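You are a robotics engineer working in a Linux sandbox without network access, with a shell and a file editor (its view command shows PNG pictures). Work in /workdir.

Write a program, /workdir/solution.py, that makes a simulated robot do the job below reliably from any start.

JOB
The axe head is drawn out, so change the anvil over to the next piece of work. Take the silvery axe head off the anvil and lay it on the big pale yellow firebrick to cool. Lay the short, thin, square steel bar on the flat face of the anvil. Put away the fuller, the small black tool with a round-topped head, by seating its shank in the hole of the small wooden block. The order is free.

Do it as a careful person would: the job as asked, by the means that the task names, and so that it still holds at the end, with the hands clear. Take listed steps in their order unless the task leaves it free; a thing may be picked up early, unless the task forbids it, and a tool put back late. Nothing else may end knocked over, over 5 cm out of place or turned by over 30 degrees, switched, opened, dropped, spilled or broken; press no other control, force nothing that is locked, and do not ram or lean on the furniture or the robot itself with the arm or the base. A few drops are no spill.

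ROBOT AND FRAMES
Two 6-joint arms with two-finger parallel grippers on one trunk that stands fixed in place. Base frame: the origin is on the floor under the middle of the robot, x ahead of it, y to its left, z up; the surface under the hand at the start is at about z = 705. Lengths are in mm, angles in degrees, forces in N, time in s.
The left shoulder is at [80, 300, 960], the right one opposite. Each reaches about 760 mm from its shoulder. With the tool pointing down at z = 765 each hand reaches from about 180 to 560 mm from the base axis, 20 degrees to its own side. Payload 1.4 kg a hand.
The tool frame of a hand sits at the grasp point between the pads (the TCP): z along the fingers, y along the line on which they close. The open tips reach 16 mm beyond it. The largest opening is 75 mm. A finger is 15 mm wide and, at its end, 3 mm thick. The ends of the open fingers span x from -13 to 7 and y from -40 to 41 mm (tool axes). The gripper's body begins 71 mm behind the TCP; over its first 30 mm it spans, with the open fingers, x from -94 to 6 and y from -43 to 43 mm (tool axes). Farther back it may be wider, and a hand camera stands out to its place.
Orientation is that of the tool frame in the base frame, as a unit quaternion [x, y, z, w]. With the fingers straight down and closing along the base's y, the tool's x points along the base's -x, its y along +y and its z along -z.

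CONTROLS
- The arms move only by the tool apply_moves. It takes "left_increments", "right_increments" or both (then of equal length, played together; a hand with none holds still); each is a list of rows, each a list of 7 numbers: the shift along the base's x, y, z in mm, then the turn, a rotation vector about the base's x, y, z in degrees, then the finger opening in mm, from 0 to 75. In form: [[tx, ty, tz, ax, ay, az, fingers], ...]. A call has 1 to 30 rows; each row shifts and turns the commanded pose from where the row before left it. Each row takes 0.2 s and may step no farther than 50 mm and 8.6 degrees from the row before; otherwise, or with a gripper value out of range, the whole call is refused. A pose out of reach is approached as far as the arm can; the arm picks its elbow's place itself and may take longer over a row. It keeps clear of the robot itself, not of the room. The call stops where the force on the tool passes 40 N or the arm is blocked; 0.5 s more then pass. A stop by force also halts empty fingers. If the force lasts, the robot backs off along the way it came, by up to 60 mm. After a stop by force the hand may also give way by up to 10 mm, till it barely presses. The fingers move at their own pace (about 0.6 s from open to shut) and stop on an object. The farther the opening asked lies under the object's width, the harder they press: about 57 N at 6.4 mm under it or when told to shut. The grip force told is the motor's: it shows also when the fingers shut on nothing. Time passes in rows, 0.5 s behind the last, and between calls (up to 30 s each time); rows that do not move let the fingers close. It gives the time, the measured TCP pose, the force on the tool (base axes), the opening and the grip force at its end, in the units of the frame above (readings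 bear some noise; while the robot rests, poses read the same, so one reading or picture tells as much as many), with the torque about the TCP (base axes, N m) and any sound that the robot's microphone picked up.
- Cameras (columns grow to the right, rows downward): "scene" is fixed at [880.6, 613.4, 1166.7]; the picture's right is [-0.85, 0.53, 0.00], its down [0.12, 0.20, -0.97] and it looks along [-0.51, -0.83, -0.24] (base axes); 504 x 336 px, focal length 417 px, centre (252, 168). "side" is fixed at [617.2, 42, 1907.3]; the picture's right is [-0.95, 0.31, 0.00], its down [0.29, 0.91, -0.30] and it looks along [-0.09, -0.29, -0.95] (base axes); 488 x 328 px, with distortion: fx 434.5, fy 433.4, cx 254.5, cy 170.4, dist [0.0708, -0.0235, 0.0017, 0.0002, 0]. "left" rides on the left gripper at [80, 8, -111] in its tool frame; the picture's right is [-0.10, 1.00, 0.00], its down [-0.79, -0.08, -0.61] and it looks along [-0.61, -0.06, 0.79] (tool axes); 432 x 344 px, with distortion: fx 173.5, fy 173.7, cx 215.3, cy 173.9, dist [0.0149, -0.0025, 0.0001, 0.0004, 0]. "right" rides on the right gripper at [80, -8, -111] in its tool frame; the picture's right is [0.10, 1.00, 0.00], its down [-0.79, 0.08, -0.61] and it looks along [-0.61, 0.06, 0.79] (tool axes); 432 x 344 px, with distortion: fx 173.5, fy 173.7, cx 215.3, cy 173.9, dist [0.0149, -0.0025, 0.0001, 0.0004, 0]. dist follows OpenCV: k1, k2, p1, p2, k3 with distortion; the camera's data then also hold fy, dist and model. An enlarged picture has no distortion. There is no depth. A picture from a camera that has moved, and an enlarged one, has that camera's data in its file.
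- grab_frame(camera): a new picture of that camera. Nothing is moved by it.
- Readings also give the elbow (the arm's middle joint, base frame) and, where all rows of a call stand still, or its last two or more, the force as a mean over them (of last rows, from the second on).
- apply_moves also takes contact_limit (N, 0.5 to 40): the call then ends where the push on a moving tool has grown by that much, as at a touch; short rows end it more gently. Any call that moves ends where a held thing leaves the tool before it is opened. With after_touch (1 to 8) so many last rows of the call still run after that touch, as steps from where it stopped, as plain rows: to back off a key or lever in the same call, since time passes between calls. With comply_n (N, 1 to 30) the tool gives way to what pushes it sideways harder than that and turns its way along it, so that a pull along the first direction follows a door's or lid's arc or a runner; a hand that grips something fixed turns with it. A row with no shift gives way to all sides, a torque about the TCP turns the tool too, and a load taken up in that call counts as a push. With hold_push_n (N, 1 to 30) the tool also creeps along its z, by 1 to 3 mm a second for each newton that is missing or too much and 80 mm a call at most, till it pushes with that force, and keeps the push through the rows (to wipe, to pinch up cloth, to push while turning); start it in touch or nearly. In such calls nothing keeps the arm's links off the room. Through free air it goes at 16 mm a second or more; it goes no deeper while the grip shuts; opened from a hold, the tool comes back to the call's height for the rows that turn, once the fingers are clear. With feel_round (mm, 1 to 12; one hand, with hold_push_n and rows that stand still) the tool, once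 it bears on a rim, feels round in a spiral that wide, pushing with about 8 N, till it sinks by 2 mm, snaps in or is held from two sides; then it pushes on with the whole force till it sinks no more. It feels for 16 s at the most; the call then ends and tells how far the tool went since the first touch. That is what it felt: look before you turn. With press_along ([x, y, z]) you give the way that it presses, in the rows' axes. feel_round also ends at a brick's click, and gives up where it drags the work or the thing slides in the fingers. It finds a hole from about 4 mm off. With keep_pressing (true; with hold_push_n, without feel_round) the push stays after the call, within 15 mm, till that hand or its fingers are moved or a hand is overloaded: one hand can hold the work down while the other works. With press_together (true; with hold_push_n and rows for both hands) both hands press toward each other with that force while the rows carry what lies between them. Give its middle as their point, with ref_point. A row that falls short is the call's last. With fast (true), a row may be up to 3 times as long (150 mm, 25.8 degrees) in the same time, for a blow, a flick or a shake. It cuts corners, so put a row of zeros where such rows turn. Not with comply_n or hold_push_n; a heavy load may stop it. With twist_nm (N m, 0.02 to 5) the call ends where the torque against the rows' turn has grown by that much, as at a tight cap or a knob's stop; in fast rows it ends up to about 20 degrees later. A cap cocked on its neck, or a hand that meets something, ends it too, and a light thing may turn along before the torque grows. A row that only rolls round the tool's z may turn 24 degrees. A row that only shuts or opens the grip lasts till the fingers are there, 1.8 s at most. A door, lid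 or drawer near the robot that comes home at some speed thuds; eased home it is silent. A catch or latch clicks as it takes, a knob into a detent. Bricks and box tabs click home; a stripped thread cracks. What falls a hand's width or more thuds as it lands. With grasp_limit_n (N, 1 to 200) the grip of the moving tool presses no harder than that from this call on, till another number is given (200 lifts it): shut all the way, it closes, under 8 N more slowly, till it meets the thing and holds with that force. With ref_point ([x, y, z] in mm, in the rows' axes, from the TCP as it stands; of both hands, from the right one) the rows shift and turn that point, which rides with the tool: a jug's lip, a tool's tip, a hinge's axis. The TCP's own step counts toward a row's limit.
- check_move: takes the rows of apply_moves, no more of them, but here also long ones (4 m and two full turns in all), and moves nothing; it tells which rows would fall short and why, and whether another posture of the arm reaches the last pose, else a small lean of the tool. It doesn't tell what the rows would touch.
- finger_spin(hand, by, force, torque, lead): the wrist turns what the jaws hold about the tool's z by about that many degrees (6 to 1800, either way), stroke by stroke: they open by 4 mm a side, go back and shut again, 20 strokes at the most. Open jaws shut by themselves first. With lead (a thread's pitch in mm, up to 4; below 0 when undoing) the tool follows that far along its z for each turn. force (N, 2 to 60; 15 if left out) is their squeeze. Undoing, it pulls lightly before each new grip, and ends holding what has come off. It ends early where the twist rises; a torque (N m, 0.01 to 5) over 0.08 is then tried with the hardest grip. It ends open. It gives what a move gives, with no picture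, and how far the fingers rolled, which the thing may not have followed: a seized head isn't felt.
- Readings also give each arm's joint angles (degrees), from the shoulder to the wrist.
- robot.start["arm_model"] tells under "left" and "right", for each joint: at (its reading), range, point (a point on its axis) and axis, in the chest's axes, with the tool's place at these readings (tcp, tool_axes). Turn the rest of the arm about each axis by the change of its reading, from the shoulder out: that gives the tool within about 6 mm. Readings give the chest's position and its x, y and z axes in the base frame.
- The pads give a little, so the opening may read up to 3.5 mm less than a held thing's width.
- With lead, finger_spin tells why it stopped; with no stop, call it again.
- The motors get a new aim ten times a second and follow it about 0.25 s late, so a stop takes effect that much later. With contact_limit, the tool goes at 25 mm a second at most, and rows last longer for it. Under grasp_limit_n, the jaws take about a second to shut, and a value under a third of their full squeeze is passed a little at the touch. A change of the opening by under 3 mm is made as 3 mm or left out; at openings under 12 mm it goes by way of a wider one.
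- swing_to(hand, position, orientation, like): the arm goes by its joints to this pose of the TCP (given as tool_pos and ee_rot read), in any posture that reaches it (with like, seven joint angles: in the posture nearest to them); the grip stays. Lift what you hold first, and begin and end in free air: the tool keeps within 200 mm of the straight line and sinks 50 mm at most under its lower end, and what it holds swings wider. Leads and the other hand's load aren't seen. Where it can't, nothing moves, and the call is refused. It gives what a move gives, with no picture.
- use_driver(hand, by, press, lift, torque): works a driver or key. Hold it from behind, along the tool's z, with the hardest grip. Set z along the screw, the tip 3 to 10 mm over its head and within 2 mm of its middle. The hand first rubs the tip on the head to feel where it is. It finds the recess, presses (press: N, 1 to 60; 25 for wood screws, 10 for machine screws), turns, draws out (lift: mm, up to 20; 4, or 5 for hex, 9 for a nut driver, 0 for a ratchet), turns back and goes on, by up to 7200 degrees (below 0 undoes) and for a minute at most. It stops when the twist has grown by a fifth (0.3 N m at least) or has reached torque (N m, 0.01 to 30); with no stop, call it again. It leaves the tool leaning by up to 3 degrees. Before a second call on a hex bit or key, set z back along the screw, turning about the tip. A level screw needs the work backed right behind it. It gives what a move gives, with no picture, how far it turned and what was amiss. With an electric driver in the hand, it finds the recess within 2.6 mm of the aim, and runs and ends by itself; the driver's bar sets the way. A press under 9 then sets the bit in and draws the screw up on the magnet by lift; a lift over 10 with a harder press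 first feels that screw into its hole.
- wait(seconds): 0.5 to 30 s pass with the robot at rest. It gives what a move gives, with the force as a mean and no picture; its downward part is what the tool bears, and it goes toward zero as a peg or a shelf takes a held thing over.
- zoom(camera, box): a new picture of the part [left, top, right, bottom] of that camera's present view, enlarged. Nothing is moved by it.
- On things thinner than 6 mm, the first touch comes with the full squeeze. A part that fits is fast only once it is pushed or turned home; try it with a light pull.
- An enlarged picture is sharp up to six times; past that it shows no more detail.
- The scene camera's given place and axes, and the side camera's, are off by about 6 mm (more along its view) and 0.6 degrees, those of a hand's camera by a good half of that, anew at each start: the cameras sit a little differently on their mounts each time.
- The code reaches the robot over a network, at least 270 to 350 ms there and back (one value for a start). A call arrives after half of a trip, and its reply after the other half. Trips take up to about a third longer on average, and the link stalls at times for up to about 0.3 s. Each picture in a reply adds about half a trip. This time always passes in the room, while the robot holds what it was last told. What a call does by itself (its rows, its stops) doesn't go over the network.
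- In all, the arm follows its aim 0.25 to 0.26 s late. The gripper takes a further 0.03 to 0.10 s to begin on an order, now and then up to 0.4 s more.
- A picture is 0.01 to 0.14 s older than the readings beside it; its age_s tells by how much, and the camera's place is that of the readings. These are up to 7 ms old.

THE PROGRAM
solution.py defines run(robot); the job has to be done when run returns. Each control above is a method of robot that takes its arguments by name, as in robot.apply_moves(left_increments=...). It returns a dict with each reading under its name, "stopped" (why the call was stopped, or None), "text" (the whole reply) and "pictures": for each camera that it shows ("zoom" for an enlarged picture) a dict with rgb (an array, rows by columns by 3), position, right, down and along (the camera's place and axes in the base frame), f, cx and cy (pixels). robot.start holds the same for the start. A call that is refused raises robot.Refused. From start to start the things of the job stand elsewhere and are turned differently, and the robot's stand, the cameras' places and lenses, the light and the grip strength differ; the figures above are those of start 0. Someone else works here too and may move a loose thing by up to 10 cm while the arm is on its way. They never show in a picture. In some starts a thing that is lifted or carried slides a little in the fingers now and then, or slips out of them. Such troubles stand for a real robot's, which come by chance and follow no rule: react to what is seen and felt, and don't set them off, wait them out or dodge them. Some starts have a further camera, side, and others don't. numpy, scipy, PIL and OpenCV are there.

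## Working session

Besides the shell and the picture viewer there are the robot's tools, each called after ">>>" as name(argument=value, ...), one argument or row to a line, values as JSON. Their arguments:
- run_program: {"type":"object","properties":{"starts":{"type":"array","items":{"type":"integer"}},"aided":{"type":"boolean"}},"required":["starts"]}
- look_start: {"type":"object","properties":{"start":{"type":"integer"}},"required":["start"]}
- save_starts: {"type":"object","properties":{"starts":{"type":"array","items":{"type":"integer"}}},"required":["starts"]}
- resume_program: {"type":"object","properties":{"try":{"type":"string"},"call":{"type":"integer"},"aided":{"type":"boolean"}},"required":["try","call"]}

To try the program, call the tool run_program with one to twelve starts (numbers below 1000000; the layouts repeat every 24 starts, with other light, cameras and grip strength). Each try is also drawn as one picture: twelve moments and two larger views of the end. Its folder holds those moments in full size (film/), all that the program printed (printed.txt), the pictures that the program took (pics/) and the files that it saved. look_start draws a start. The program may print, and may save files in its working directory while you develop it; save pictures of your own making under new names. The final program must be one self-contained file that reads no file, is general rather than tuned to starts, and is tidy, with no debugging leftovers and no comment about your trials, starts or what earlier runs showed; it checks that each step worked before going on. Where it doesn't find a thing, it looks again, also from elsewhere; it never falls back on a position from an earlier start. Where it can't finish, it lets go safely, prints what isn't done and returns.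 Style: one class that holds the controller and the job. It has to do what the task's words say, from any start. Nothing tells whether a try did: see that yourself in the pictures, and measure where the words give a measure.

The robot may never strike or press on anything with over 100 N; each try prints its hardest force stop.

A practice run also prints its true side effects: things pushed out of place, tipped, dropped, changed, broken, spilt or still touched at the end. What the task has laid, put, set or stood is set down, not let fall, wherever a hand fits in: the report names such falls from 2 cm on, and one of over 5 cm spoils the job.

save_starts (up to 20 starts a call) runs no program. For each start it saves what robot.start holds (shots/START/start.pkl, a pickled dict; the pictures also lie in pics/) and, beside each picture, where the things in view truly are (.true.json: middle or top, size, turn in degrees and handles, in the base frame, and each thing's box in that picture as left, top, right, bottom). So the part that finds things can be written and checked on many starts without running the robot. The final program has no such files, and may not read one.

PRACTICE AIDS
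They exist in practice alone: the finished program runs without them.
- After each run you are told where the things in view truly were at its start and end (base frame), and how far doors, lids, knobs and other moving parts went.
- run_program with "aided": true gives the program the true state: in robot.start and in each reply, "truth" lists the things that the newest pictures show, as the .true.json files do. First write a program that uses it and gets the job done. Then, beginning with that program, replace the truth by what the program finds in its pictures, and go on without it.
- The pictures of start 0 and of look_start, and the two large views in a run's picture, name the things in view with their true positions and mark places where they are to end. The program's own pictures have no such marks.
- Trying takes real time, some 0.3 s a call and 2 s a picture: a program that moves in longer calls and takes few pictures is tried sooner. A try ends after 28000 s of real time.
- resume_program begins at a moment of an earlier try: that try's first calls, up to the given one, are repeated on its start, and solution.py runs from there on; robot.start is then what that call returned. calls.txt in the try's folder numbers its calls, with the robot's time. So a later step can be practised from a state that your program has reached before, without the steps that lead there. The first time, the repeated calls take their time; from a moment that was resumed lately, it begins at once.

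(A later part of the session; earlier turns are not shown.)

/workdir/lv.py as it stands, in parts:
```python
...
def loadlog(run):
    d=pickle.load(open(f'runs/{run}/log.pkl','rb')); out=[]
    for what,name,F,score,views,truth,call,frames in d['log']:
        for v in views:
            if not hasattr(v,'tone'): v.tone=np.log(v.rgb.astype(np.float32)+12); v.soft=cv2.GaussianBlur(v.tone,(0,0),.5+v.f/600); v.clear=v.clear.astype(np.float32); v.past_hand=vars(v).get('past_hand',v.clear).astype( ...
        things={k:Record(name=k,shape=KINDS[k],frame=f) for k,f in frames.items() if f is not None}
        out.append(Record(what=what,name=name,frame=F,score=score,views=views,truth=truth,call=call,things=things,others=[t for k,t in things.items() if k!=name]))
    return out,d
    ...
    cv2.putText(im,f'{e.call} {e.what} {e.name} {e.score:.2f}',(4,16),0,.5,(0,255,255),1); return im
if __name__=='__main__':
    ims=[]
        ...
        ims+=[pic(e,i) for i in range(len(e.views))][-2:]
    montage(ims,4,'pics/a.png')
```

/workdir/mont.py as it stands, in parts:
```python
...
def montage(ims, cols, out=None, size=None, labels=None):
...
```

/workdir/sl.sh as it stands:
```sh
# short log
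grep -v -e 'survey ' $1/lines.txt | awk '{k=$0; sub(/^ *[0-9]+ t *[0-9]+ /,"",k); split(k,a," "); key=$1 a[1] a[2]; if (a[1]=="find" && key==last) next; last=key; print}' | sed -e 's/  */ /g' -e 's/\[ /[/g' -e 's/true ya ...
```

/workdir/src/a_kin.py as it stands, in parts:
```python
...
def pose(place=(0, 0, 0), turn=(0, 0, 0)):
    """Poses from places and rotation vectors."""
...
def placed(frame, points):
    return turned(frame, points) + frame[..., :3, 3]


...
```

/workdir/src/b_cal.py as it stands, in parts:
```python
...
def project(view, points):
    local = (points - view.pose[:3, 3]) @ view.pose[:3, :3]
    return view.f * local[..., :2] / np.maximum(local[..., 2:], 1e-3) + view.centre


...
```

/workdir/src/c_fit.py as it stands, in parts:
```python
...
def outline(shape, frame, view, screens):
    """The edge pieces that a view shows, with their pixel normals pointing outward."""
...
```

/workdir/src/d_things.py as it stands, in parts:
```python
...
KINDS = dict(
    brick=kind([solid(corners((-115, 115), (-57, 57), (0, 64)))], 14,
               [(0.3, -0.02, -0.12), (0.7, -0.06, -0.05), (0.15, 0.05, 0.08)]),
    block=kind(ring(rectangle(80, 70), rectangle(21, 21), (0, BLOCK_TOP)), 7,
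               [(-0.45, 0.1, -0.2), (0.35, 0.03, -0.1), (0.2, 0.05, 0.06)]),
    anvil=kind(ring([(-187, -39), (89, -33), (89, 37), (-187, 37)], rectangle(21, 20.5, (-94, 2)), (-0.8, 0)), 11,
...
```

>>> run_program(
  starts=[41,42,43,44,45,46,47,49],
  aided=true,
)

```text
start 41: the program ran to its end; ended at 767 s after 200 calls; force stops 0; side effects: none; picture: runs/029_start41/film.png
truly, at the start (base frame, mm): axe head forging middle [712.0, -335.0, 926.0], turned -169.0 degrees; yellow firebrick middle [495.0, -141.0, 737.0], turned -135.0 degrees; short square bar middle [580.0, -453.0, 711.0], turned -45.0 degrees; anvil face top [682.0, -331.0, 920.0], turned -79.0 degrees; bottom fuller middle [537.0, 85.0, 740.0], turned -90.0 degrees; hole in the wooden block top [460.0, -389.0, 714.0], turned -135.0 degrees; lid middle [385.0, -470.0, 781.0], turned -135.0 degrees; borax tub middle [385.0, -470.0, 744.0], turned -135.0 degrees; cross-pein hammer middle [665.0, 396.0, 721.0], turned -135.0 degrees; oil tin lid middle [477.0, -598.0, 910.0], turned -135.0 degrees; quench oil tin middle [477.0, -598.0, 800.0], turned -135.0 degrees; ball-pein hammer middle [154.0, -115.0, 717.0], turned -135.0 degrees; forge door middle [166.0, -661.0, 887.0], turned to 0.0 degrees (shut 0.0, open 100.0)
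truly, at the end (base frame, mm): axe head forging middle [499.0, -138.0, 781.0], turned -136.0 degrees; yellow firebrick middle [495.0, -141.0, 737.0], turned -135.0 degrees; short square bar middle [676.0, -331.0, 926.0], turned -1.0 degrees; anvil face top [682.0, -331.0, 920.0], turned -79.0 degrees; bottom fuller middle [461.0, -389.0, 749.0], turned -134.0 degrees; hole in the wooden block top [460.0, -389.0, 714.0], turned -135.0 degrees; cross-pein hammer middle [665.0, 396.0, 721.0], turned -135.0 degrees; lid middle [385.0, -470.0, 781.0], turned -135.0 degrees; oil tin lid middle [477.0, -598.0, 910.0], turned -135.0 degrees; borax tub middle [385.0, -470.0, 744.0], turned -135.0 degrees; quench oil tin middle [477.0, -598.0, 800.0], turned -135.0 degrees; forge door middle [166.0, -661.0, 887.0], turned to 0.0 degrees (shut 0.0, open 100.0)
truly, parts that move: forge door turns from 0 (shut) to 100 (open) degrees: 0 at the start, 0 to 0 on the way, 0 at the end; calliper leg turns from 0 (shut) to 60 (open) degrees: 0 at the start, 0 to 0 on the way, 0 at the end
calls 200 stops 0 cpu 169

start 42: the program ran to its end; ended at 439 s after 114 calls; force stops 0; side effects: none; picture: runs/029_start42/film.png
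truly, at the start (base frame, mm): axe head forging middle [712.0, -335.0, 926.0], turned -169.0 degrees; yellow firebrick middle [495.0, -141.0, 737.0], turned -135.0 degrees; short square bar middle [580.0, -453.0, 711.0], turned -45.0 degrees; anvil face top [682.0, -331.0, 920.0], turned -79.0 degrees; bottom fuller middle [537.0, 85.0, 740.0], turned -90.0 degrees; hole in the wooden block top [460.0, -389.0, 714.0], turned -135.0 degrees; lid middle [385.0, -470.0, 781.0], turned -135.0 degrees; borax tub middle [385.0, -470.0, 744.0], turned -135.0 degrees; cross-pein hammer middle [665.0, 396.0, 721.0], turned -135.0 degrees; oil tin lid middle [477.0, -598.0, 910.0], turned -135.0 degrees; quench oil tin middle [477.0, -598.0, 800.0], turned -135.0 degrees; ball-pein hammer middle [154.0, -115.0, 717.0], turned -135.0 degrees; forge door middle [166.0, -661.0, 887.0], turned to 0.0 degrees (shut 0.0, open 100.0)
truly, at the end (base frame, mm): axe head forging middle [500.0, -149.0, 781.0], turned -134.0 degrees; yellow firebrick middle [495.0, -141.0, 737.0], turned -135.0 degrees; short square bar middle [674.0, -330.0, 926.0], turned -9.0 degrees; anvil face top [682.0, -331.0, 920.0], turned -79.0 degrees; bottom fuller middle [584.0, 107.0, 729.0], turned 77.0 degrees; hole in the wooden block top [460.0, -389.0, 714.0], turned -135.0 degrees; cross-pein hammer middle [665.0, 396.0, 721.0], turned -135.0 degrees; lid middle [385.0, -470.0, 781.0], turned -135.0 degrees; oil tin lid middle [477.0, -598.0, 910.0], turned -135.0 degrees; borax tub middle [385.0, -470.0, 744.0], turned -135.0 degrees; quench oil tin middle [477.0, -598.0, 800.0], turned -135.0 degrees; forge door middle [166.0, -661.0, 887.0], turned to 0.0 degrees (shut 0.0, open 100.0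)
truly, parts that move: forge door turns from 0 (shut) to 100 (open) degrees: 0 at the start, 0 to 0 on the way, 0 at the end
Not done: the fuller is not seen seated in its block.
calls 114 stops 0 cpu 125

start 43: the program ran to its end; ended at 557 s after 155 calls; force stops 0; side effects: none; picture: runs/029_start43/film.png
truly, at the start (base frame, mm): axe head forging middle [712.0, -406.0, 926.0], turned -169.0 degrees; yellow firebrick middle [495.0, -212.0, 737.0], turned -135.0 degrees; short square bar middle [580.0, -523.0, 711.0], turned -45.0 degrees; anvil face top [682.0, -401.0, 920.0], turned -79.0 degrees; bottom fuller middle [537.0, 14.0, 740.0], turned -90.0 degrees; hole in the wooden block top [460.0, -460.0, 714.0], turned -135.0 degrees; cross-pein hammer middle [665.0, 326.0, 721.0], turned -135.0 degrees; lid middle [385.0, -541.0, 781.0], turned -135.0 degrees; borax tub middle [385.0, -541.0, 744.0], turned -135.0 degrees; ball-pein hammer middle [154.0, -186.0, 717.0], turned -135.0 degrees; oil tin lid middle [477.0, -668.0, 910.0], turned -135.0 degrees; quench oil tin middle [477.0, -668.0, 800.0], turned -135.0 degrees
truly, at the end (base frame, mm): axe head forging middle [488.0, -226.0, 781.0], turned -134.0 degrees; yellow firebrick middle [495.0, -212.0, 737.0], turned -135.0 degrees; short square bar middle [680.0, -407.0, 926.0], turned -9.0 degrees; anvil face top [682.0, -401.0, 920.0], turned -79.0 degrees; bottom fuller middle [461.0, -460.0, 749.0], turned 135.0 degrees; hole in the wooden block top [460.0, -460.0, 714.0], turned -135.0 degrees; cross-pein hammer middle [665.0, 326.0, 721.0], turned -135.0 degrees; lid middle [385.0, -541.0, 781.0], turned -135.0 degrees; oil tin lid middle [477.0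, -668.0, 910.0], turned -135.0 degrees; borax tub middle [385.0, -541.0, 744.0], turned -135.0 degrees; quench oil tin middle [477.0, -668.0, 800.0], turned -135.0 degrees; forge door middle [166.0, -732.0, 887.0], turned to 0.0 degrees (shut 0.0, open 100.0)
truly, parts that move: forge door turns from 0 (shut) to 100 (open) degrees: 0 at the start, 0 to 0 on the way, 0 at the end
calls 155 stops 0 cpu 123

start 44: the program ran to its end; ended at 733 s after 200 calls; force stops 0; side effects: none; picture: runs/029_start44/film.png
truly, at the start (base frame, mm): axe head forging middle [712.0, -406.0, 926.0], turned -169.0 degrees; yellow firebrick middle [495.0, -212.0, 737.0], turned -135.0 degrees; short square bar middle [580.0, -523.0, 711.0], turned -45.0 degrees; anvil face top [682.0, -401.0, 920.0], turned -79.0 degrees; bottom fuller middle [537.0, 14.0, 740.0], turned -90.0 degrees; hole in the wooden block top [460.0, -460.0, 714.0], turned -135.0 degrees; forge door middle [166.0, -732.0, 887.0], turned to 0.0 degrees (shut 0.0, open 100.0); lid middle [385.0, -541.0, 781.0], turned -135.0 degrees; cross-pein hammer middle [665.0, 326.0, 721.0], turned -135.0 degrees; borax tub middle [385.0, -541.0, 744.0], turned -135.0 degrees; beeswax tin middle [-99.0, -495.0, 716.0], turned -135.0 degrees; ball-pein hammer middle [154.0, -186.0, 717.0], turned -135.0 degrees; oil tin lid middle [477.0, -668.0, 910.0], turned -135.0 degrees; quench oil tin middle [477.0, -668.0, 800.0], turned -135.0 degrees; wax brush middle [-172.0, -557.0, 711.0], turned -50.0 degrees
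truly, at the end (base frame, mm): axe head forging middle [481.0, -231.0, 781.0], turned -133.0 degrees; yellow firebrick middle [495.0, -212.0, 737.0], turned -135.0 degrees; short square bar middle [674.0, -405.0, 926.0], turned -9.0 degrees; anvil face top [682.0, -401.0, 920.0], turned -79.0 degrees; bottom fuller middle [459.0, -461.0, 749.0], turned -136.0 degrees; hole in the wooden block top [460.0, -460.0, 714.0], turned -135.0 degrees; cross-pein hammer middle [665.0, 326.0, 721.0], turned -135.0 degrees; lid middle [385.0, -541.0, 781.0], turned -135.0 degrees; oil tin lid middle [477.0, -668.0, 910.0], turned -135.0 degrees; borax tub middle [385.0, -541.0, 744.0], turned -135.0 degrees; quench oil tin middle [477.0, -668.0, 800.0], turned -135.0 degrees; forge door middle [166.0, -732.0, 887.0], turned to 0.0 degrees (shut 0.0, open 100.0); ball-pein hammer middle [154.0, -186.0, 717.0], turned -135.0 degrees
truly, parts that move: forge door turns from 0 (shut) to 100 (open) degrees: 0 at the start, 0 to 0 on the way, 0 at the end; calliper leg turns from 0 (shut) to 60 (open) degrees: 0 at the start, 0 to 0 on the way, 0 at the end
calls 200 stops 1 cpu 180

start 45: the program ran to its end; ended at 977 s after 279 calls; force stops 0; side effects: none; picture: runs/029_start45/film.png
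truly, at the start (base frame, mm): axe head forging middle [712.0, -335.0, 926.0], turned -169.0 degrees; yellow firebrick middle [495.0, -141.0, 737.0], turned -135.0 degrees; short square bar middle [580.0, -453.0, 711.0], turned -45.0 degrees; anvil face top [682.0, -331.0, 920.0], turned -79.0 degrees; bottom fuller middle [537.0, 85.0, 740.0], turned -90.0 degrees; hole in the wooden block top [460.0, -389.0, 714.0], turned -135.0 degrees; lid middle [385.0, -470.0, 781.0], turned -135.0 degrees; borax tub middle [385.0, -470.0, 744.0], turned -135.0 degrees; cross-pein hammer middle [665.0, 396.0, 721.0], turned -135.0 degrees; oil tin lid middle [477.0, -598.0, 910.0], turned -135.0 degrees; quench oil tin middle [477.0, -598.0, 800.0], turned -135.0 degrees; ball-pein hammer middle [154.0, -115.0, 717.0], turned -135.0 degrees; forge door middle [166.0, -661.0, 887.0], turned to 0.0 degrees (shut 0.0, open 100.0)
truly, at the end (base frame, mm): axe head forging middle [484.0, -156.0, 781.0], turned -136.0 degrees; yellow firebrick middle [495.0, -141.0, 737.0], turned -135.0 degrees; short square bar middle [678.0, -332.0, 926.0], turned 1.0 degrees; anvil face top [682.0, -331.0, 920.0], turned -79.0 degrees; bottom fuller middle [460.0, -389.0, 749.0], turned -140.0 degrees; hole in the wooden block top [460.0, -389.0, 714.0], turned -135.0 degrees; cross-pein hammer middle [665.0, 396.0, 721.0], turned -135.0 degrees; lid middle [385.0, -470.0, 781.0], turned -135.0 degrees; oil tin lid middle [477.0, -598.0, 910.0], turned -135.0 degrees; borax tub middle [385.0, -470.0, 744.0], turned -135.0 degrees; quench oil tin middle [477.0, -598.0, 800.0], turned -135.0 degrees; forge door middle [166.0, -661.0, 887.0], turned to 0.0 degrees (shut 0.0, open 100.0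)
truly, parts that move: forge door turns from 0 (shut) to 100 (open) degrees: 0 at the start, 0 to 0 on the way, 0 at the end; calliper leg turns from 0 (shut) to 60 (open) degrees: 0 at the start, 0 to 0 on the way, 0 at the end
calls 279 stops 0 cpu 154

start 46: the program ran to its end; ended at 526 s after 144 calls; force stops 0; side effects: none; picture: runs/029_start46/film.png
truly, at the start (base frame, mm): axe head forging middle [712.0, -335.0, 926.0], turned -169.0 degrees; yellow firebrick middle [495.0, -141.0, 737.0], turned -135.0 degrees; short square bar middle [580.0, -453.0, 711.0], turned -45.0 degrees; anvil face top [682.0, -331.0, 920.0], turned -79.0 degrees; bottom fuller middle [537.0, 85.0, 740.0], turned -90.0 degrees; hole in the wooden block top [460.0, -389.0, 714.0], turned -135.0 degrees; lid middle [385.0, -470.0, 781.0], turned -135.0 degrees; borax tub middle [385.0, -470.0, 744.0], turned -135.0 degrees; cross-pein hammer middle [665.0, 396.0, 721.0], turned -135.0 degrees; oil tin lid middle [477.0, -598.0, 910.0], turned -135.0 degrees; quench oil tin middle [477.0, -598.0, 800.0], turned -135.0 degrees; ball-pein hammer middle [154.0, -115.0, 717.0], turned -135.0 degrees; forge door middle [166.0, -661.0, 887.0], turned to 0.0 degrees (shut 0.0, open 100.0)
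truly, at the end (base frame, mm): axe head forging middle [488.0, -151.0, 781.0], turned -137.0 degrees; yellow firebrick middle [495.0, -141.0, 737.0], turned -135.0 degrees; short square bar middle [678.0, -333.0, 926.0], turned 1.0 degrees; anvil face top [682.0, -331.0, 920.0], turned -79.0 degrees; bottom fuller middle [460.0, -388.0, 749.0], turned -135.0 degrees; hole in the wooden block top [460.0, -389.0, 714.0], turned -135.0 degrees; cross-pein hammer middle [665.0, 396.0, 721.0], turned -135.0 degrees; lid middle [385.0, -470.0, 781.0], turned -135.0 degrees; oil tin lid middle [477.0, -598.0, 910.0], turned -135.0 degrees; borax tub middle [385.0, -470.0, 744.0], turned -135.0 degrees; quench oil tin middle [477.0, -598.0, 800.0], turned -135.0 degrees; forge door middle [166.0, -661.0, 887.0], turned to 0.0 degrees (shut 0.0, open 100.0)
truly, parts that move: forge door turns from 0 (shut) to 100 (open) degrees: 0 at the start, 0 to 0 on the way, 0 at the end; calliper leg turns from 0 (shut) to 60 (open) degrees: 0 at the start, 0 to 0 on the way, 0 at the end
calls 144 stops 0 cpu 117

start 47: the program ran to its end; ended at 811 s after 229 calls; force stops 0; side effects: none; picture: runs/029_start47/film.png
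truly, at the start (base frame, mm): axe head forging middle [712.0, -335.0, 926.0], turned -169.0 degrees; yellow firebrick middle [495.0, -141.0, 737.0], turned -135.0 degrees; short square bar middle [580.0, -453.0, 711.0], turned -45.0 degrees; anvil face top [682.0, -331.0, 920.0], turned -79.0 degrees; bottom fuller middle [537.0, 85.0, 740.0], turned -90.0 degrees; hole in the wooden block top [460.0, -389.0, 714.0], turned -135.0 degrees; lid middle [385.0, -470.0, 781.0], turned -135.0 degrees; borax tub middle [385.0, -470.0, 744.0], turned -135.0 degrees; cross-pein hammer middle [665.0, 396.0, 721.0], turned -135.0 degrees; oil tin lid middle [477.0, -598.0, 910.0], turned -135.0 degrees; quench oil tin middle [477.0, -598.0, 800.0], turned -135.0 degrees; ball-pein hammer middle [154.0, -115.0, 717.0], turned -135.0 degrees; forge door middle [166.0, -661.0, 887.0], turned to 0.0 degrees (shut 0.0, open 100.0)
truly, at the end (base frame, mm): axe head forging middle [486.0, -154.0, 781.0], turned -135.0 degrees; yellow firebrick middle [495.0, -141.0, 737.0], turned -135.0 degrees; short square bar middle [681.0, -337.0, 926.0], turned 2.0 degrees; anvil face top [682.0, -331.0, 920.0], turned -79.0 degrees; bottom fuller middle [461.0, -389.0, 749.0], turned 136.0 degrees; hole in the wooden block top [460.0, -389.0, 714.0], turned -135.0 degrees; lid middle [385.0, -470.0, 781.0], turned -135.0 degrees; oil tin lid middle [477.0, -598.0, 910.0], turned -135.0 degrees; borax tub middle [385.0, -470.0, 744.0], turned -135.0 degrees; quench oil tin middle [477.0, -598.0, 800.0], turned -135.0 degrees; forge door middle [166.0, -661.0, 887.0], turned to 0.0 degrees (shut 0.0, open 100.0); cross-pein hammer middle [665.0, 396.0, 721.0], turned -135.0 degrees
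truly, parts that move: forge door turns from 0 (shut) to 100 (open) degrees: 0 at the start, 0 to 0 on the way, 0 at the end; vice jaw slides from 0 (shut) to 80 (open) mm: 0 at the start, 0 to 0 on the way, 0 at the end; calliper leg turns from 0 (shut) to 60 (open) degrees: 0 at the start, 0 to 0 on the way, 0 at the end
calls 229 stops 1 cpu 160

start 49: the program ran to its end; ended at 649 s after 185 calls; force stops 0; side effects: none; picture: runs/029_start49/film.png
truly, at the start (base frame, mm): axe head forging middle [712.0, -335.0, 926.0], turned -169.0 degrees; yellow firebrick middle [495.0, -141.0, 737.0], turned -135.0 degrees; short square bar middle [580.0, -453.0, 711.0], turned -45.0 degrees; anvil face top [682.0, -331.0, 920.0], turned -79.0 degrees; bottom fuller middle [537.0, 85.0, 740.0], turned -90.0 degrees; hole in the wooden block top [460.0, -389.0, 714.0], turned -135.0 degrees; lid middle [385.0, -470.0, 781.0], turned -135.0 degrees; borax tub middle [385.0, -470.0, 744.0], turned -135.0 degrees; cross-pein hammer middle [665.0, 396.0, 721.0], turned -135.0 degrees; oil tin lid middle [477.0, -598.0, 910.0], turned -135.0 degrees; quench oil tin middle [477.0, -598.0, 800.0], turned -135.0 degrees; ball-pein hammer middle [154.0, -115.0, 717.0], turned -135.0 degrees; forge door middle [166.0, -661.0, 887.0], turned to 0.0 degrees (shut 0.0, open 100.0)
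truly, at the end (base frame, mm): axe head forging middle [492.0, -150.0, 781.0], turned -131.0 degrees; yellow firebrick middle [495.0, -141.0, 737.0], turned -135.0 degrees; short square bar middle [675.0, -333.0, 926.0], turned 0.0 degrees; anvil face top [682.0, -331.0, 920.0], turned -79.0 degrees; bottom fuller middle [460.0, -390.0, 749.0], turned 135.0 degrees; hole in the wooden block top [460.0, -389.0, 714.0], turned -135.0 degrees; cross-pein hammer middle [665.0, 396.0, 721.0], turned -135.0 degrees; lid middle [385.0, -470.0, 781.0], turned -135.0 degrees; oil tin lid middle [477.0, -598.0, 910.0], turned -135.0 degrees; borax tub middle [385.0, -470.0, 744.0], turned -135.0 degrees; quench oil tin middle [477.0, -598.0, 800.0], turned -135.0 degrees; forge door middle [166.0, -661.0, 887.0], turned to 0.0 degrees (shut 0.0, open 100.0)
truly, parts that move: forge door turns from 0 (shut) to 100 (open) degrees: 0 at the start, 0 to 0 on the way, 0 at the end; calliper leg turns from 0 (shut) to 60 (open) degrees: 0 at the start, 0 to 0 on the way, 0 at the end
calls 185 stops 1 cpu 140
```

```bash
cd /workdir; sh sl.sh runs/029_start42 150 | grep -v -e 'miss False' -e lag | tail -22
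```

```text
 51 t 185 find axe [499.3 -150.7 775.8] y 46 t 3 s 0.54 err [-0.7 -1.7 -5.2] T -134 t 4
 55 t 210 find bar [582.2 -455.4 705.6] y 135 t 0 s 0.76 err [2.2 -2.4 -5.4] T -45 t 0
 55 t 210 plan right bar [582.2 -455.4 722. ] y 135 t 145 s 8.14 ch [-0. -0. 0.] [-0. 0. -0.]
 59 t 230 rec bar [580.7 -456.4 708.8] y 135 t 0 s 0.49 err [0.7 -3.4 -2.2] T -45 t 0
 arrive [6.7 -2.5 3.1]
 62 t 242 rec bar [580.6 -456.5 708.9] y 135 t 0 s 0.45 err [0.6 -3.5 -2.1] T -45 t 0
 64 t 250 grasp bar [588.9 -459.2 711.6] y 134 t 2 s 0.00 gaps [23.9, 75.1]
 68 t 258 held bar [579.6 -455.7 740. ] y 134 t 2 s 0.00 err [-0.4 -2.7 1. ] T -45 t 0 ch [-0.6 -0.2 -3.8] [-0.1 -0.3 -0.1]
 68 t 258 goal bar [675.5 -332.4 935.5] y 171 t 12 s 2.95
 73 t 270 held bar [681.4 -336.5 1031.5] y 169 t 19 s 0.00 err [4.4 0.5 0.5] T -11 t 17 ch [-1.6 0.1 2.1] [-0.1 0.1 0.1]
 73 t 270 goal bar [675.5 -332.4 935.5] y 171 t 12 s 1.98
 79 t 301 laid bar [677. -330.1 932.7] y 170 t 13 s 0.00 gaps [11.2, 75.1]
 86 t 317 find bar [676.2 -330.9 923.6] y 171 t 0 s 0.68 err [2.2 -0.9 -2.4] T -9 t 0
 90 t 329 find fuller [537.5 86.5 737.9] y -180 t 0 s 0.83 err [0.5 1.5 -2.1] T -90 t 0
 90 t 329 plan right fuller [559.7 86.6 726.8] y -180 t 135 s 7.89 ch [-0. 0. 0.] [0. 0. 0.]
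 93 t 346 rec fuller [537.4 95.6 738.4] y -179 t 0 s 0.19 err [-46.6 -11.4 9.4] T 77 t 121
 97 t 354 find fuller [584.9 108.5 725.6] y -14 t 122 s 0.79 err [0.9 1.5 -3.4] T 77 t 121
101 t 379 find brick [494.4 -142.1 735.6] y 45 t 0 s 1.28 err [-0.6 -1.1 -1.4] T -135 t 0
105 t 386 find axe [499. -150.7 777.9] y 46 t 3 s 0.54 err [-1. -1.7 -3.1] T -134 t 4
109 t 408 find bar [676.3 -330.9 923.9] y 171 t 0 s 0.71 err [2.3 -0.9 -2.1] T -9 t 0
113 t 419 find fuller [585.1 109.2 725.6] y -13 t 122 s 0.92 err [1.1 2.2 -3.4] T 77 t 121
errors [array([1.3, -0.1, 1.3, 2.2, 1.3, 5.5]), array([0., 0., 0., 0., 0., 0.])]
```

```bash
cd /workdir && for s in 45 47; do echo == $s; sh sl.sh runs/029_start$s 130 | grep -v -e 'miss False' -e lag -e ' goal ' -e arrive | awk '/find fuller/{f=1} f' | head -90; done
```

```text
== 45
150 t 521 find fuller [540.7 85.4 740. ] y -0 t 0 s 0.88 err [3.7 0.4 -0. ] T -90 t 0
150 t 521 plan right fuller [563.4 85.3 721.9] y 180 t 140 s 7.75 ch [-0. 0. -0.] [0. 0. -0.]
153 t 538 rec fuller [543. 83. 742.9] y -1 t 0 s 0.95 err [6. -2. 2.9] T -90 t 0
156 t 550 rec fuller [543.3 83.8 743.2] y -1 t 0 s 0.70 err [6.3 -1.2 3.2] T -90 t 0
156 t 550 grasp fuller [542.4 82.7 743. ] y -1 t 0 s 0.00 gaps [75.0, 75.0]
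160 t 558 held fuller [540.1 79.3 766.2] y -0 t 1 s 0.00 err [6.1 -1.7 5.2] T -90 t 1 ch [0.2 -0.5 0.3] [-0.7 -0.1 -0.1]
165 t 581 rec block [458.3 -392.8 726.6] y 45 t 0 s 0.75
166 t 581 held fuller [462. -389.2 852.8] y -45 t 1 s 0.00 err [-0. -3.2 1.8] T -135 t 1 ch [-0.2 0.6 -0.4] [0.3 0.1 0.1]
169 t 590 held fuller [455.7 -391.8 798.3] y -44 t 1 s 0.00 err [-0.3 -3.8 1.3] T -135 t 1 ch [-0.3 -0.1 0.8] [-0.9 0.1 -0.6]
169 t 590 rec block [459.1 -392.6 727.6] y 45 t 0 s 0.60
 end [-3.2 0.2 13.3]
174 t 602 held fuller [454.1 -389.7 789.7] y -45 t 7 s 0.00 err [-1.9 -1.7 -0.3] T -136 t 0 ch [2.1 -0.1 0.4] [-0.4 6.8 -0. ]
174 t 602 rec block [459. -392.2 727.7] y 45 t 0 s 0.53
 end [-8.7 3.8 4.9]
181 t 630 held fuller [457. -392.2 793. ] y -47 t 8 s 0.00 err [1. -3.2 1. ] T -136 t 7 ch [-2.4 0.7 -0.5] [1.4 -7.8 0.6]
181 t 630 rec block [459.2 -391.7 727.5] y 45 t 0 s 0.61
 end [1.8 -4.1 8.4]
185 t 643 held fuller [451.7 -388.9 790.9] y -45 t 4 s 0.00 err [-2.3 -0.9 1.9] T -135 t 1 ch [2.8 -1.2 -2.2] [-0.8 4.1 0.8]
185 t 643 rec block [458.9 -391.8 727.7] y 45 t 0 s 0.55
 end [-9.5 3.1 5.9]
 depth [5.1 -2. 0.3]
191 t 672 held fuller [463.3 -396.7 792.9] y -45 t 5 s 0.00 err [-0.7 -3.7 1.9] T -135 t 5 ch [-1.5 0.1 1.3] [0.3 -3.5 -0.9]
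191 t 672 rec block [458.8 -392.5 728.3] y 45 t 0 s 0.56
 end [7.6 -5.3 7.4]
195 t 688 held fuller [451. -389.4 791.1] y -46 t 5 s 0.00 err [-3. -0.4 1.1] T -136 t 0 ch [1.3 -0.2 -0.7] [-0.3 5.2 0.5]
195 t 688 rec block [458.9 -391.9 727.8] y 45 t 0 s 0.54
 end [-10.8 2.6 6. ]
198 t 700 held fuller [452.4 -389.9 793.7] y -44 t 6 s 0.00 err [-2.6 0.1 3.7] T -136 t 5 ch [-0.4 0.4 -2.9] [-0.5 -6.1 -1.9]
198 t 700 rec block [458.9 -391.9 727.7] y 45 t 0 s 0.59
 end [-4. -2. 8.8]
200 t 708 held fuller [452.3 -388.5 790.3] y -46 t 5 s 0.00 err [-3.7 1.5 2.3] T -137 t 1 ch [1.8 0.4 -0.2] [0.4 5. 0.8]
200 t 708 rec block [458.9 -392.1 727.9] y 45 t 0 s 0.53
 end [-9.6 3.9 5.2]
 depth [5.7 -2.7 0.6]
206 t 733 held fuller [462.3 -397.1 791.9] y -45 t 2 s 0.00 err [-3.7 -0.1 1.9] T -136 t 6 ch [-0.1 -0.1 0.9] [0.2 0. -0.4]
206 t 733 rec block [458.8 -392.7 728.3] y 44 t 0 s 0.59
 end [5.3 -4.6 6.3]
219 t 765 held fuller [457.9 -392.3 793.3] y -46 t 5 s 0.00 err [-2.1 -1.3 2.3] T -137 t 4 ch [-2.6 1.1 0.1] [-0.1 -5.3 -0.1]
219 t 765 rec block [459. -392.1 727.7] y 45 t 0 s 0.57
 end [1.6 -2.3 8.4]
224 t 786 held fuller [455.1 -390.8 790.7] y -46 t 1 s 0.00 err [-0.9 -0.8 2.7] T -137 t 1 ch [0.2 -0.7 1.2] [-0.4 1.1 0.6]
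224 t 786 rec block [459.2 -391.6 727.6] y 45 t 0 s 0.58
 end [-4.4 0.5 5.6]
226 t 792 held fuller [456.4 -390.1 791.6] y -46 t 1 s 0.00 err [-0.6 -2.1 1.6] T -136 t 0 ch [-0.8 0. 0.8] [0.2 -0.4 0.1]
226 t 792 rec block [459.2 -391.6 727.7] y 45 t 0 s 0.57
 end [-2.7 0.6 6.5]
 depth [10.2 0.6 0.6]
234 t 827 held fuller [466.9 -392.6 792.1] y -46 t 2 s 0.00 err [-1.1 -2.6 3.1] T -136 t 1 ch [0.4 -0.3 -0.2] [0.2 -0. 0. ]
234 t 827 rec block [458.9 -392.4 728.4] y 44 t 0 s 0.56
 end [9.1 1. 6.3]
238 t 842 held fuller [455.2 -393.5 792.9] y -45 t 2 s 0.00 err [-0.8 -1.5 2.9] T -136 t 0 ch [-0.7 0.2 -0.9] [-0.4 -1.6 -1. ]
238 t 842 rec block [458.9 -391.8 727.8] y 45 t 0 s 0.57
 end [-2.5 -3.3 7.6]
248 t 860 held fuller [455.6 -393. 790.8] y -46 t 1 s 0.00 err [0.6 -3. 2.8] T -137 t 2 ch [-1. 0.8 0.7] [0.4 -0.7 0.1]
248 t 860 rec block [459. -391.9 728. ] y 45 t 0 s 0.56
 end [-2.9 -2.4 5.4]
250 t 866 held fuller [453.8 -391.9 791.3] y -46 t 1 s 0.00 err [-0.2 -1.9 3.3] T -137 t 3 ch [1.2 -0.1 -0.5] [-0. 1.1 0.3]
250 t 866 rec block [459. -391.6 728. ] y 45 t 0 s 0.56
 end [-5.5 -1. 5.9]
 depth [-0.4 -0.2 -13.4]
 seated [1.7 0.2 -24.9]
255 t 891 laid fuller [460.3 -392.3 759.7] y -45 t 0 s 0.00 gaps [39.9, 75.0]
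262 t 910 find fuller [460.3 -389.9 744.3] y -51 t 0 s 0.65 err [0.3 -0.9 -4.7] T -140 t 0
266 t 926 find brick [495.3 -142.3 736.4] y 45 t 0 s 1.21 err [0.3 -1.3 -0.6] T -135 t 0
270 t 934 find axe [483.2 -158. 780.6] y 44 t 5 s 0.63 err [-0.8 -2. -0.4] T -136 t 4
274 t 954 find bar [681.3 -336. 924.9] y 0 t 0 s 0.94 err [3.3 -4. -1.1] T 1 t 0
278 t 965 find fuller [458.1 -389.8 749.6] y -51 t 0 s 0.63 err [-1.9 -0.8 0.6] T -140 t 0
errors [array([3.9, 1.4, -2.2, 0.8, 2.3, 4. ]), array([0., 0., 0., 0., 0., 0.])]
== 47
 93 t 349 find fuller [536.5 86.8 739.8] y -180 t 0 s 0.84 err [-0.5 1.8 -0.2] T -90 t 0
 93 t 349 plan right fuller [558.7 86.9 726.8] y -180 t 135 s 7.98 ch [-0. -0. 0.] [-0. -0. -0.]
 96 t 366 rec fuller [538.5 84.7 741.6] y 180 t 0 s 0.91 err [1.5 -0.3 1.6] T -90 t 0
100 t 379 rec fuller [538.3 85.8 742. ] y 180 t 0 s 0.77 err [1.3 0.8 2. ] T -90 t 0
100 t 379 grasp fuller [538.3 83.4 740.8] y 180 t 0 s 0.00 gaps [75.0, 75.0]
104 t 387 held fuller [535.1 80.4 762.8] y 180 t 1 s 0.00 err [1.1 0.4 2.8] T -91 t 1 ch [0.3 -0.1 -0.8] [-1. -0.2 0.8]
 miss True [-0.9 0.1 -4.2 -0.2 0.4 0.3]
 STOP 105 'stopped in row 11 (right hand): the held thing left the tool; the commanded pose is now th'
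117 t 424 find fuller [524.7 149.9 728.2] y -177 t 121 s 0.80 err [-0.3 1.9 -0.8] T 93 t 121
117 t 424 plan left fuller [524.7 150.4 694.2] y 93 t 149 s 15.50 ch [0. -0. 0.] [0. -0. 0.]
142 t 495 rec fuller [526.2 147.4 730.8] y -177 t 121 s 0.51 err [1.2 -0.6 1.8] T 93 t 121
145 t 505 rec fuller [526.9 147.8 730.3] y -177 t 121 s 0.69 err [1.9 -0.2 1.3] T 93 t 121
145 t 505 grasp fuller [524.4 147.8 729. ] y -177 t 121 s 0.00 gaps [75.0, 75.0]
149 t 514 held fuller [519.9 149.3 754.7] y -177 t 120 s 0.00 err [1.9 0.3 2.7] T 90 t 120 ch [0.4 0.5 0.4] [0.4 0.9 0.1]
152 t 522 held fuller [341.9 -56.4 803. ] y -151 t 90 s 0.00 err [1.9 -2.4 5. ] T -174 t 90 ch [0.2 0.8 3. ] [0.1 2.8 0.4]
157 t 543 laid fuller [344.6 -63. 730. ] y -150 t 94 s 0.00 gaps [75.0, 43.7]
164 t 557 find fuller [343.9 -63.4 727.4] y -150 t 94 s 0.63 err [0.9 -2.4 2.4] T 120 t 90
164 t 557 plan right fuller [344.3 -64.7 696.7] y -60 t 146 s 8.22 ch [-0. -0. 0.] [-0. -0. 0.]
169 t 589 rec fuller [343.4 -61.4 727.5] y -150 t 94 s 0.54 err [0.4 -0.4 2.5] T 120 t 90
172 t 600 rec fuller [343.4 -60. 727.6] y -151 t 94 s 0.50 err [0.4 1. 2.6] T 120 t 90
172 t 600 grasp fuller [342.7 -61.3 728.1] y -150 t 94 s 0.00 gaps [75.0, 74.8]
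176 t 608 held fuller [343.3 -59. 755.8] y -150 t 91 s 0.00 err [0.3 2. 1.8] T 64 t 90 ch [-0.8 -0.6 0.2] [-0.3 -3.6 0. ]
180 t 626 rec block [459.1 -391.6 725. ] y 45 t 0 s 0.67
181 t 626 held fuller [457.8 -385.4 844.1] y 45 t 5 s 0.00 err [-2.2 -0.4 -1.9] T 136 t 2 ch [1.4 -0.3 -0.6] [-0.1 5.1 -0.2]
184 t 636 held fuller [456.1 -391. 799.2] y 44 t 8 s 0.00 err [-0.9 0. 0.2] T 134 t 6 ch [-2.3 0.7 -2.2] [0.4 -7.5 0.1]
184 t 636 rec block [459.9 -390.5 726.1] y 45 t 0 s 0.78
 end [0.3 -3.9 16. ]
188 t 650 held fuller [452.2 -385.8 786.9] y 44 t 2 s 0.00 err [-4.8 4.2 0.9] T 135 t 2 ch [5.3 -0.2 -3. ] [0.6 -1.9 0.2]
188 t 650 rec block [459.2 -390.4 726.2] y 45 t 0 s 0.69
 end [-6.9 2. 3.3]
193 t 662 held fuller [459.2 -392.5 790.3] y 45 t 3 s 0.00 err [-1.8 0.5 1.3] T 135 t 1 ch [-2.2 -0.3 2.9] [0.1 -2.8 0.2]
193 t 662 rec block [459. -390.1 726.2] y 45 t 0 s 0.66
 end [2.4 -3.2 6.8]
197 t 678 held fuller [457.1 -390.6 789.2] y 44 t 1 s 0.00 err [0.1 -0.6 0.2] T 136 t 3 ch [-1.4 0.6 2.7] [0.4 0.9 0.3]
197 t 678 rec block [459.2 -389.6 726. ] y 45 t 0 s 0.63
 end [-2.4 -1.2 5.8]
 depth [0.4 0.1 -12.4]
 seated [2. -0.2 -33.6]
204 t 713 laid fuller [462.2 -390.7 749.8] y 45 t 1 s 0.00 gaps [43.7, 74.8]
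212 t 734 find fuller [460.4 -389. 748.2] y 46 t 1 s 0.55 err [-0.6 -0. -0.8] T 136 t 0
216 t 753 find brick [493.9 -140.8 735.2] y 45 t 0 s 1.04 err [-1.1 0.2 -1.8] T -135 t 0
220 t 761 find axe [483.8 -154.7 779.2] y 45 t 5 s 0.62 err [-2.2 -0.7 -1.8] T -135 t 4
224 t 785 find bar [682.7 -337.3 923.8] y 2 t 0 s 0.89 err [1.7 -0.3 -2.2] T 2 t 0
228 t 796 find fuller [460.7 -389. 747.6] y 46 t 1 s 0.57 err [-0.3 -0. -1.4] T 136 t 0
errors [array([0.6, -0.3, -2.9, 1.9, -0.3, -0. ]), array([0.5, 1.2, -1.8, 1.2, -0.1, 2.4])]
```

```bash
cd /workdir && python - <<'E'
exec(open('lv.py').read().split("if __name__")[0])
ims=[]
for run,calls in (('029_start45',(166,169,174,181,185,195,226,250)),('029_start47',(181,184,188,193))):
    log,_=loadlog(run)
    for c in calls:
        e=[e for e in log if e.call==c and e.what=='held'][0]; v=e.views[-1]
        p=np.int32(project(v,placed(e.frame,25*Z))); s=int(v.f/np.linalg.norm(v.pose[:3,3]-e.frame[:3,3])*55)
        raw=np.uint8(255*(v.rgb/255)**.6); k=400/(2*s)
        M=np.array([[k,0,200-k*p[0]],[0,k,200-k*p[1]]]); im=cv2.warpAffine(raw,M,(400,400),flags=cv2.INTER_CUBIC)
        vv=Record(**{**vars(v),'clear':v.past_hand}); ed=outline(KINDS['fuller'],e.frame,vv,[])
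        for q,r in zip(ed.pixels,ed.rim): cv2.circle(im,tuple(np.int32(M@[*q,1])),2,(0,255,0) if r else (255,255,0),-1)
        cv2.putText(im,f'{run[-2:]} {c}',(4,16),0,.6,(255,255,0),2); ims.append(im)
montage(ims,4,'pics/a.png')
E
```

```text
(no output)
```

View /workdir/pics/a.png

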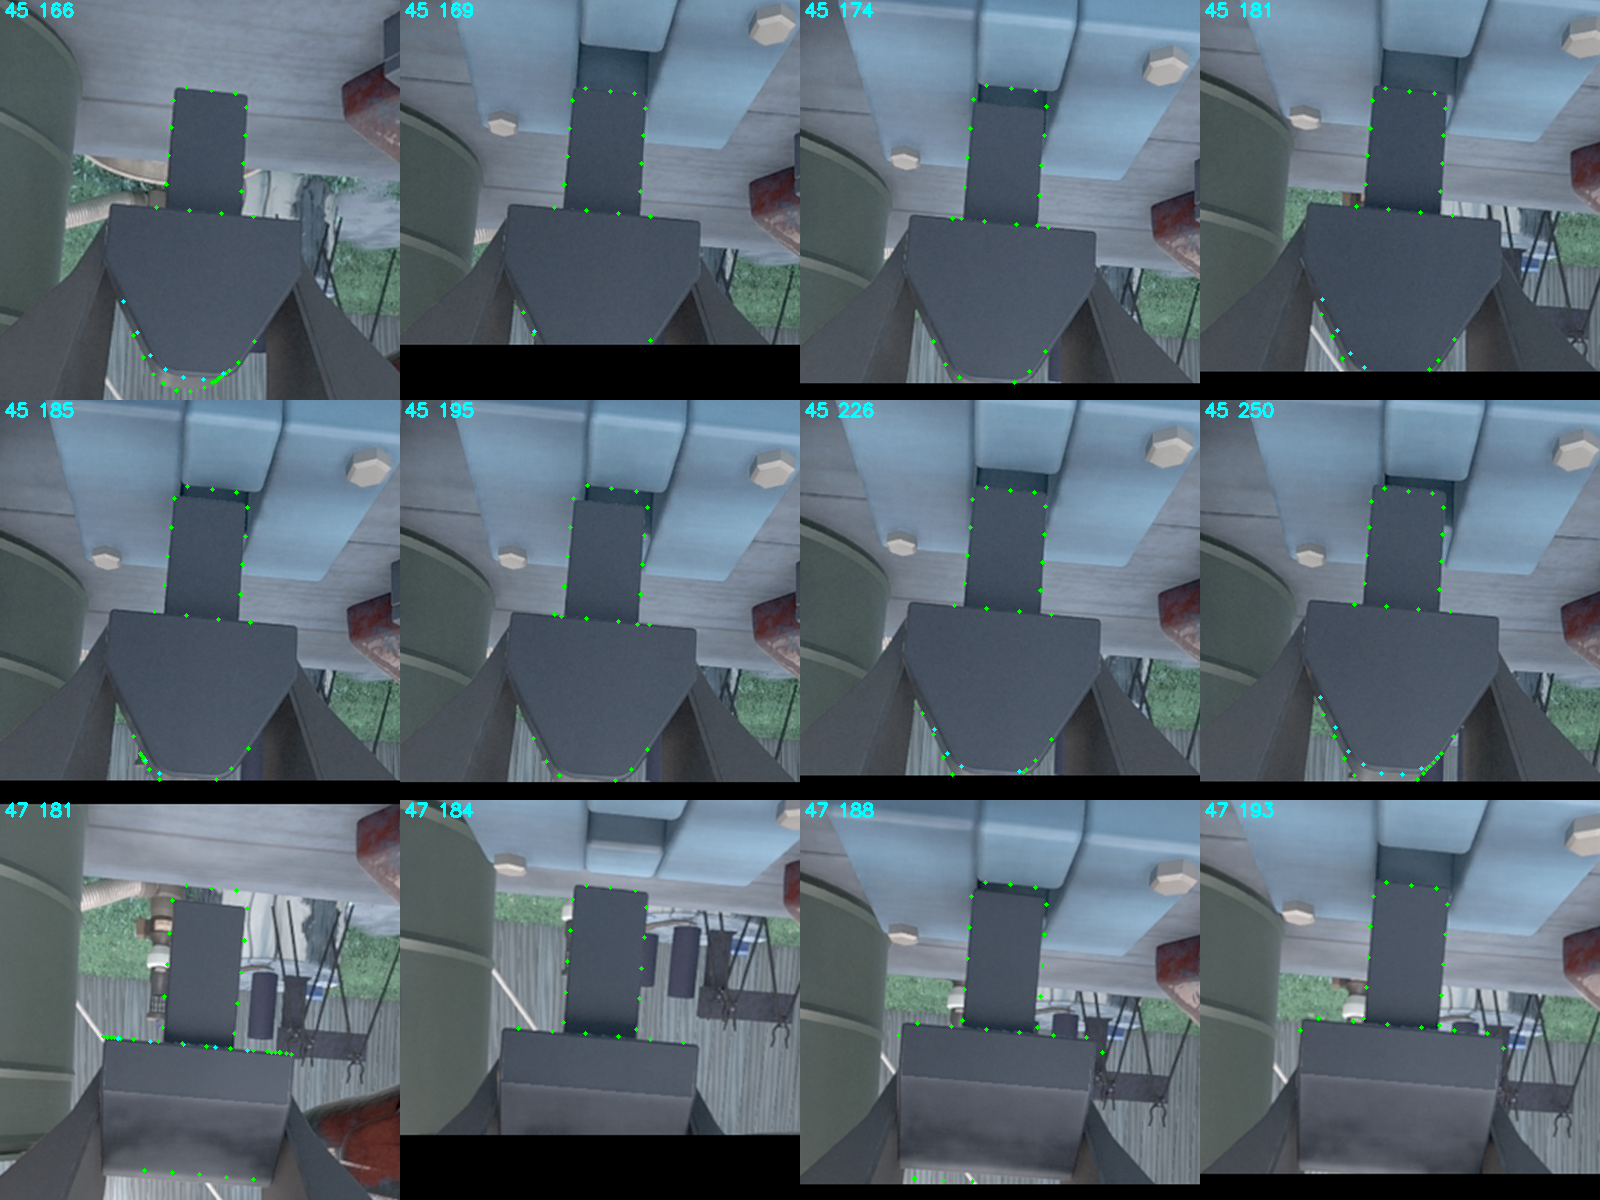

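```bash
cd /workdir && for s in 41 43 44 45 46 47 49; do echo == $s; sh sl.sh runs/029_start$s 120 | grep -e plan -e STOP -e '^ end' -e depth -e seated -e laid -e draw | sed -e 's/ ch .*//' -e 's/ s 0.00.*//' | awk '{ if ($1=="end") printf "%s ", $0; else print }'; done
```

```text
== 41
 18 t 71 plan right axe [723.4 -334.4 942.1] y -162 t 130 s 5.56
 41 t 164 laid axe [501.3 -136.8 785.2] y 45 t 6
 56 t 216 plan right bar [576.4 -454.3 725.5] y 135 t 150 s 7.32
 71 t 270 plan right bar [506.8 -474.6 727.1] y 156 t 164 s 20.49
 draw [0. 0. 0.] 18.700885048376573
 89 t 331 plan right bar [550.4 -489.4 727.1] y 160 t 152 s 18.09
 draw [20. 20. 0.] 12.73802258787025
107 t 396 plan right bar [562.3 -469.5 722. ] y 154 t 150 s 9.01
128 t 482 laid bar [680.6 -331.4 937.3] y -179 t 16
139 t 511 plan right fuller [559.2 86. 720. ] y -180 t 145 s 7.72
 end [-4.3 2.4 15.3]  end [-1.2 -1. 6. ]  end [-4.7 1.1 5.9]  end [-4.7 0.3 6.3]  depth [-0.7 0.2 -12.9]
 seated [2.6 -0. -29.7]
176 t 659 laid fuller [463. -393.2 757.8] y 135 t 1
== 43
 18 t 68 plan right axe [728.8 -403.8 933.9] y -161 t 115 s 6.59
 47 t 165 laid axe [493.4 -214.6 779.6] y 45 t 5
 62 t 218 plan right bar [574.8 -522.7 722. ] y 135 t 145 s 8.50
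 85 t 304 laid bar [677.1 -403.5 931.3] y 170 t 16
 96 t 334 plan right fuller [535.2 35.6 730. ] y -90 t 145 s 6.27
 end [-4.3 0.1 15.3]  end [-2.6 0.2 7.2]  depth [-1.6 -0.1 -12.9]
 seated [1.2 0.4 -32.8]
131 t 463 laid fuller [459.3 -460.9 747.4] y 45 t 0
== 44
 18 t 72 plan right axe [735.1 -398.2 935.8] y -160 t 120 s 6.23
 41 t 160 laid axe [483.3 -222.5 782.1] y 46 t 5
 57 t 214 plan right bar [581.9 -520.3 722. ] y 136 t 150 s 9.65
 STOP 72 'stopped in row 5 (right hand): the held thing left the tool; the commanded pose is now the'
119 t 417 plan right bar [578.3 -521. 722. ] y 136 t 150 s 8.70
139 t 496 laid bar [682.4 -399.1 934.6] y 171 t 17
150 t 527 plan right fuller [529.3 38.2 730.1] y -89 t 145 s 5.80
 end [-4.1 -3.1 12.1]  end [-3.7 0.2 5. ]  depth [-1.1 -0.5 -13.2]
 seated [0.2 -1.5 -28.3]
176 t 629 laid fuller [461.6 -458.3 754.3] y -45 t 0
== 45
 25 t 75 plan right axe [732.5 -334.9 936.4] y -162 t 125 s 5.70
 47 t 162 laid axe [488.5 -152.7 785. ] y 45 t 5
 64 t 216 plan right bar [577.6 -454.5 722. ] y 134 t 145 s 7.88
 79 t 272 plan right bar [573. -511.6 727.1] y 143 t 148 s 18.85
 draw [0. 0. 0.] 19.719913017250022
 97 t 334 plan right bar [545.5 -483.4 727.1] y 141 t 152 s 19.62
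 draw [0. 40. 0.] 4.63867764577338
115 t 396 plan right bar [570.8 -482.5 722. ] y 134 t 150 s 9.13
139 t 492 laid bar [679.6 -336.6 930.9] y 180 t 13
150 t 521 plan right fuller [563.4 85.3 721.9] y 180 t 140 s 7.75
 end [-3.2 0.2 13.3]  end [-8.7 3.8 4.9]  end [1.8 -4.1 8.4]  end [-9.5 3.1 5.9]  depth [5.1 -2. 0.3]
 end [7.6 -5.3 7.4]  end [-10.8 2.6 6. ]  end [-4. -2. 8.8]  end [-9.6 3.9 5.2]  depth [5.7 -2.7 0.6]
 end [5.3 -4.6 6.3]  end [1.6 -2.3 8.4]  end [-4.4 0.5 5.6]  end [-2.7 0.6 6.5]  depth [10.2 0.6 0.6]
 end [9.1 1. 6.3]  end [-2.5 -3.3 7.6]  end [-2.9 -2.4 5.4]  end [-5.5 -1. 5.9]  depth [-0.4 -0.2 -13.4]
 seated [1.7 0.2 -24.9]
255 t 891 laid fuller [460.3 -392.3 759.7] y -45 t 0
== 46
 18 t 68 plan right axe [726.6 -328.7 934.7] y -161 t 120 s 5.77
 43 t 162 laid axe [491.1 -144. 780.3] y 45 t 5
 59 t 213 plan right bar [577.1 -449.5 722. ] y 135 t 145 s 8.68
 81 t 299 laid bar [679.5 -329. 928.8] y -179 t 11
 92 t 326 plan right fuller [554.3 87.9 726.8] y -180 t 135 s 8.04
 end [-3.4 -0.4 12.1]  end [-5. -0. 6.3]  depth [-0.5 -0.2 -13.1]
 seated [2.3 0.3 -26.3]
120 t 437 laid fuller [462.8 -390.1 755.1] y 136 t 1
== 47
 18 t 68 plan right axe [731.6 -331.7 938.5] y -162 t 120 s 5.82
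 39 t 153 laid axe [484.5 -152. 784.8] y 45 t 5
 55 t 206 plan right bar [578.8 -452.5 722. ] y 135 t 150 s 9.84
 82 t 322 laid bar [680.7 -334.8 932.6] y -180 t 17
 93 t 349 plan right fuller [558.7 86.9 726.8] y -180 t 135 s 7.98
 STOP 105 'stopped in row 11 (right hand): the held thing left the tool; the commanded pose is now th'
117 t 424 plan left fuller [524.7 150.4 694.2] y 93 t 149 s 15.50
157 t 543 laid fuller [344.6 -63. 730. ] y -150 t 94
164 t 557 plan right fuller [344.3 -64.7 696.7] y -60 t 146 s 8.22
 end [0.3 -3.9 16. ]  end [-6.9 2. 3.3]  end [2.4 -3.2 6.8]  end [-2.4 -1.2 5.8]  depth [0.4 0.1 -12.4]
 seated [2. -0.2 -33.6]
204 t 713 laid fuller [462.2 -390.7 749.8] y 45 t 1
== 49
 18 t 68 plan right axe [732.1 -333.1 939.2] y -162 t 125 s 5.75
 47 t 161 laid axe [496.1 -142.6 784.7] y 46 t 6
 63 t 214 plan right bar [580. -454.1 722. ] y 136 t 150 s 9.04
 85 t 299 laid bar [679.4 -331.7 931.4] y -179 t 13
 96 t 327 plan right fuller [558.4 86. 721.9] y 180 t 140 s 7.82
 STOP 113 'stopped in row 12 (right hand): the held thing left the tool; the commanded pose is now th'
123 t 395 plan right fuller [536.6 105.9 736.5] y -91 t 140 s 8.51
 end [-4.5 -0.5 14.5]  end [-8.7 2.2 5.7]  end [0.6 -3.3 6.6]  end [-3.5 1.1 5. ]  depth [-1.4 -0.3 -13.5]
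 seated [1.4 -0.5 -34.7]
161 t 551 laid fuller [463.2 -394.2 748.8] y 45 t 1
```

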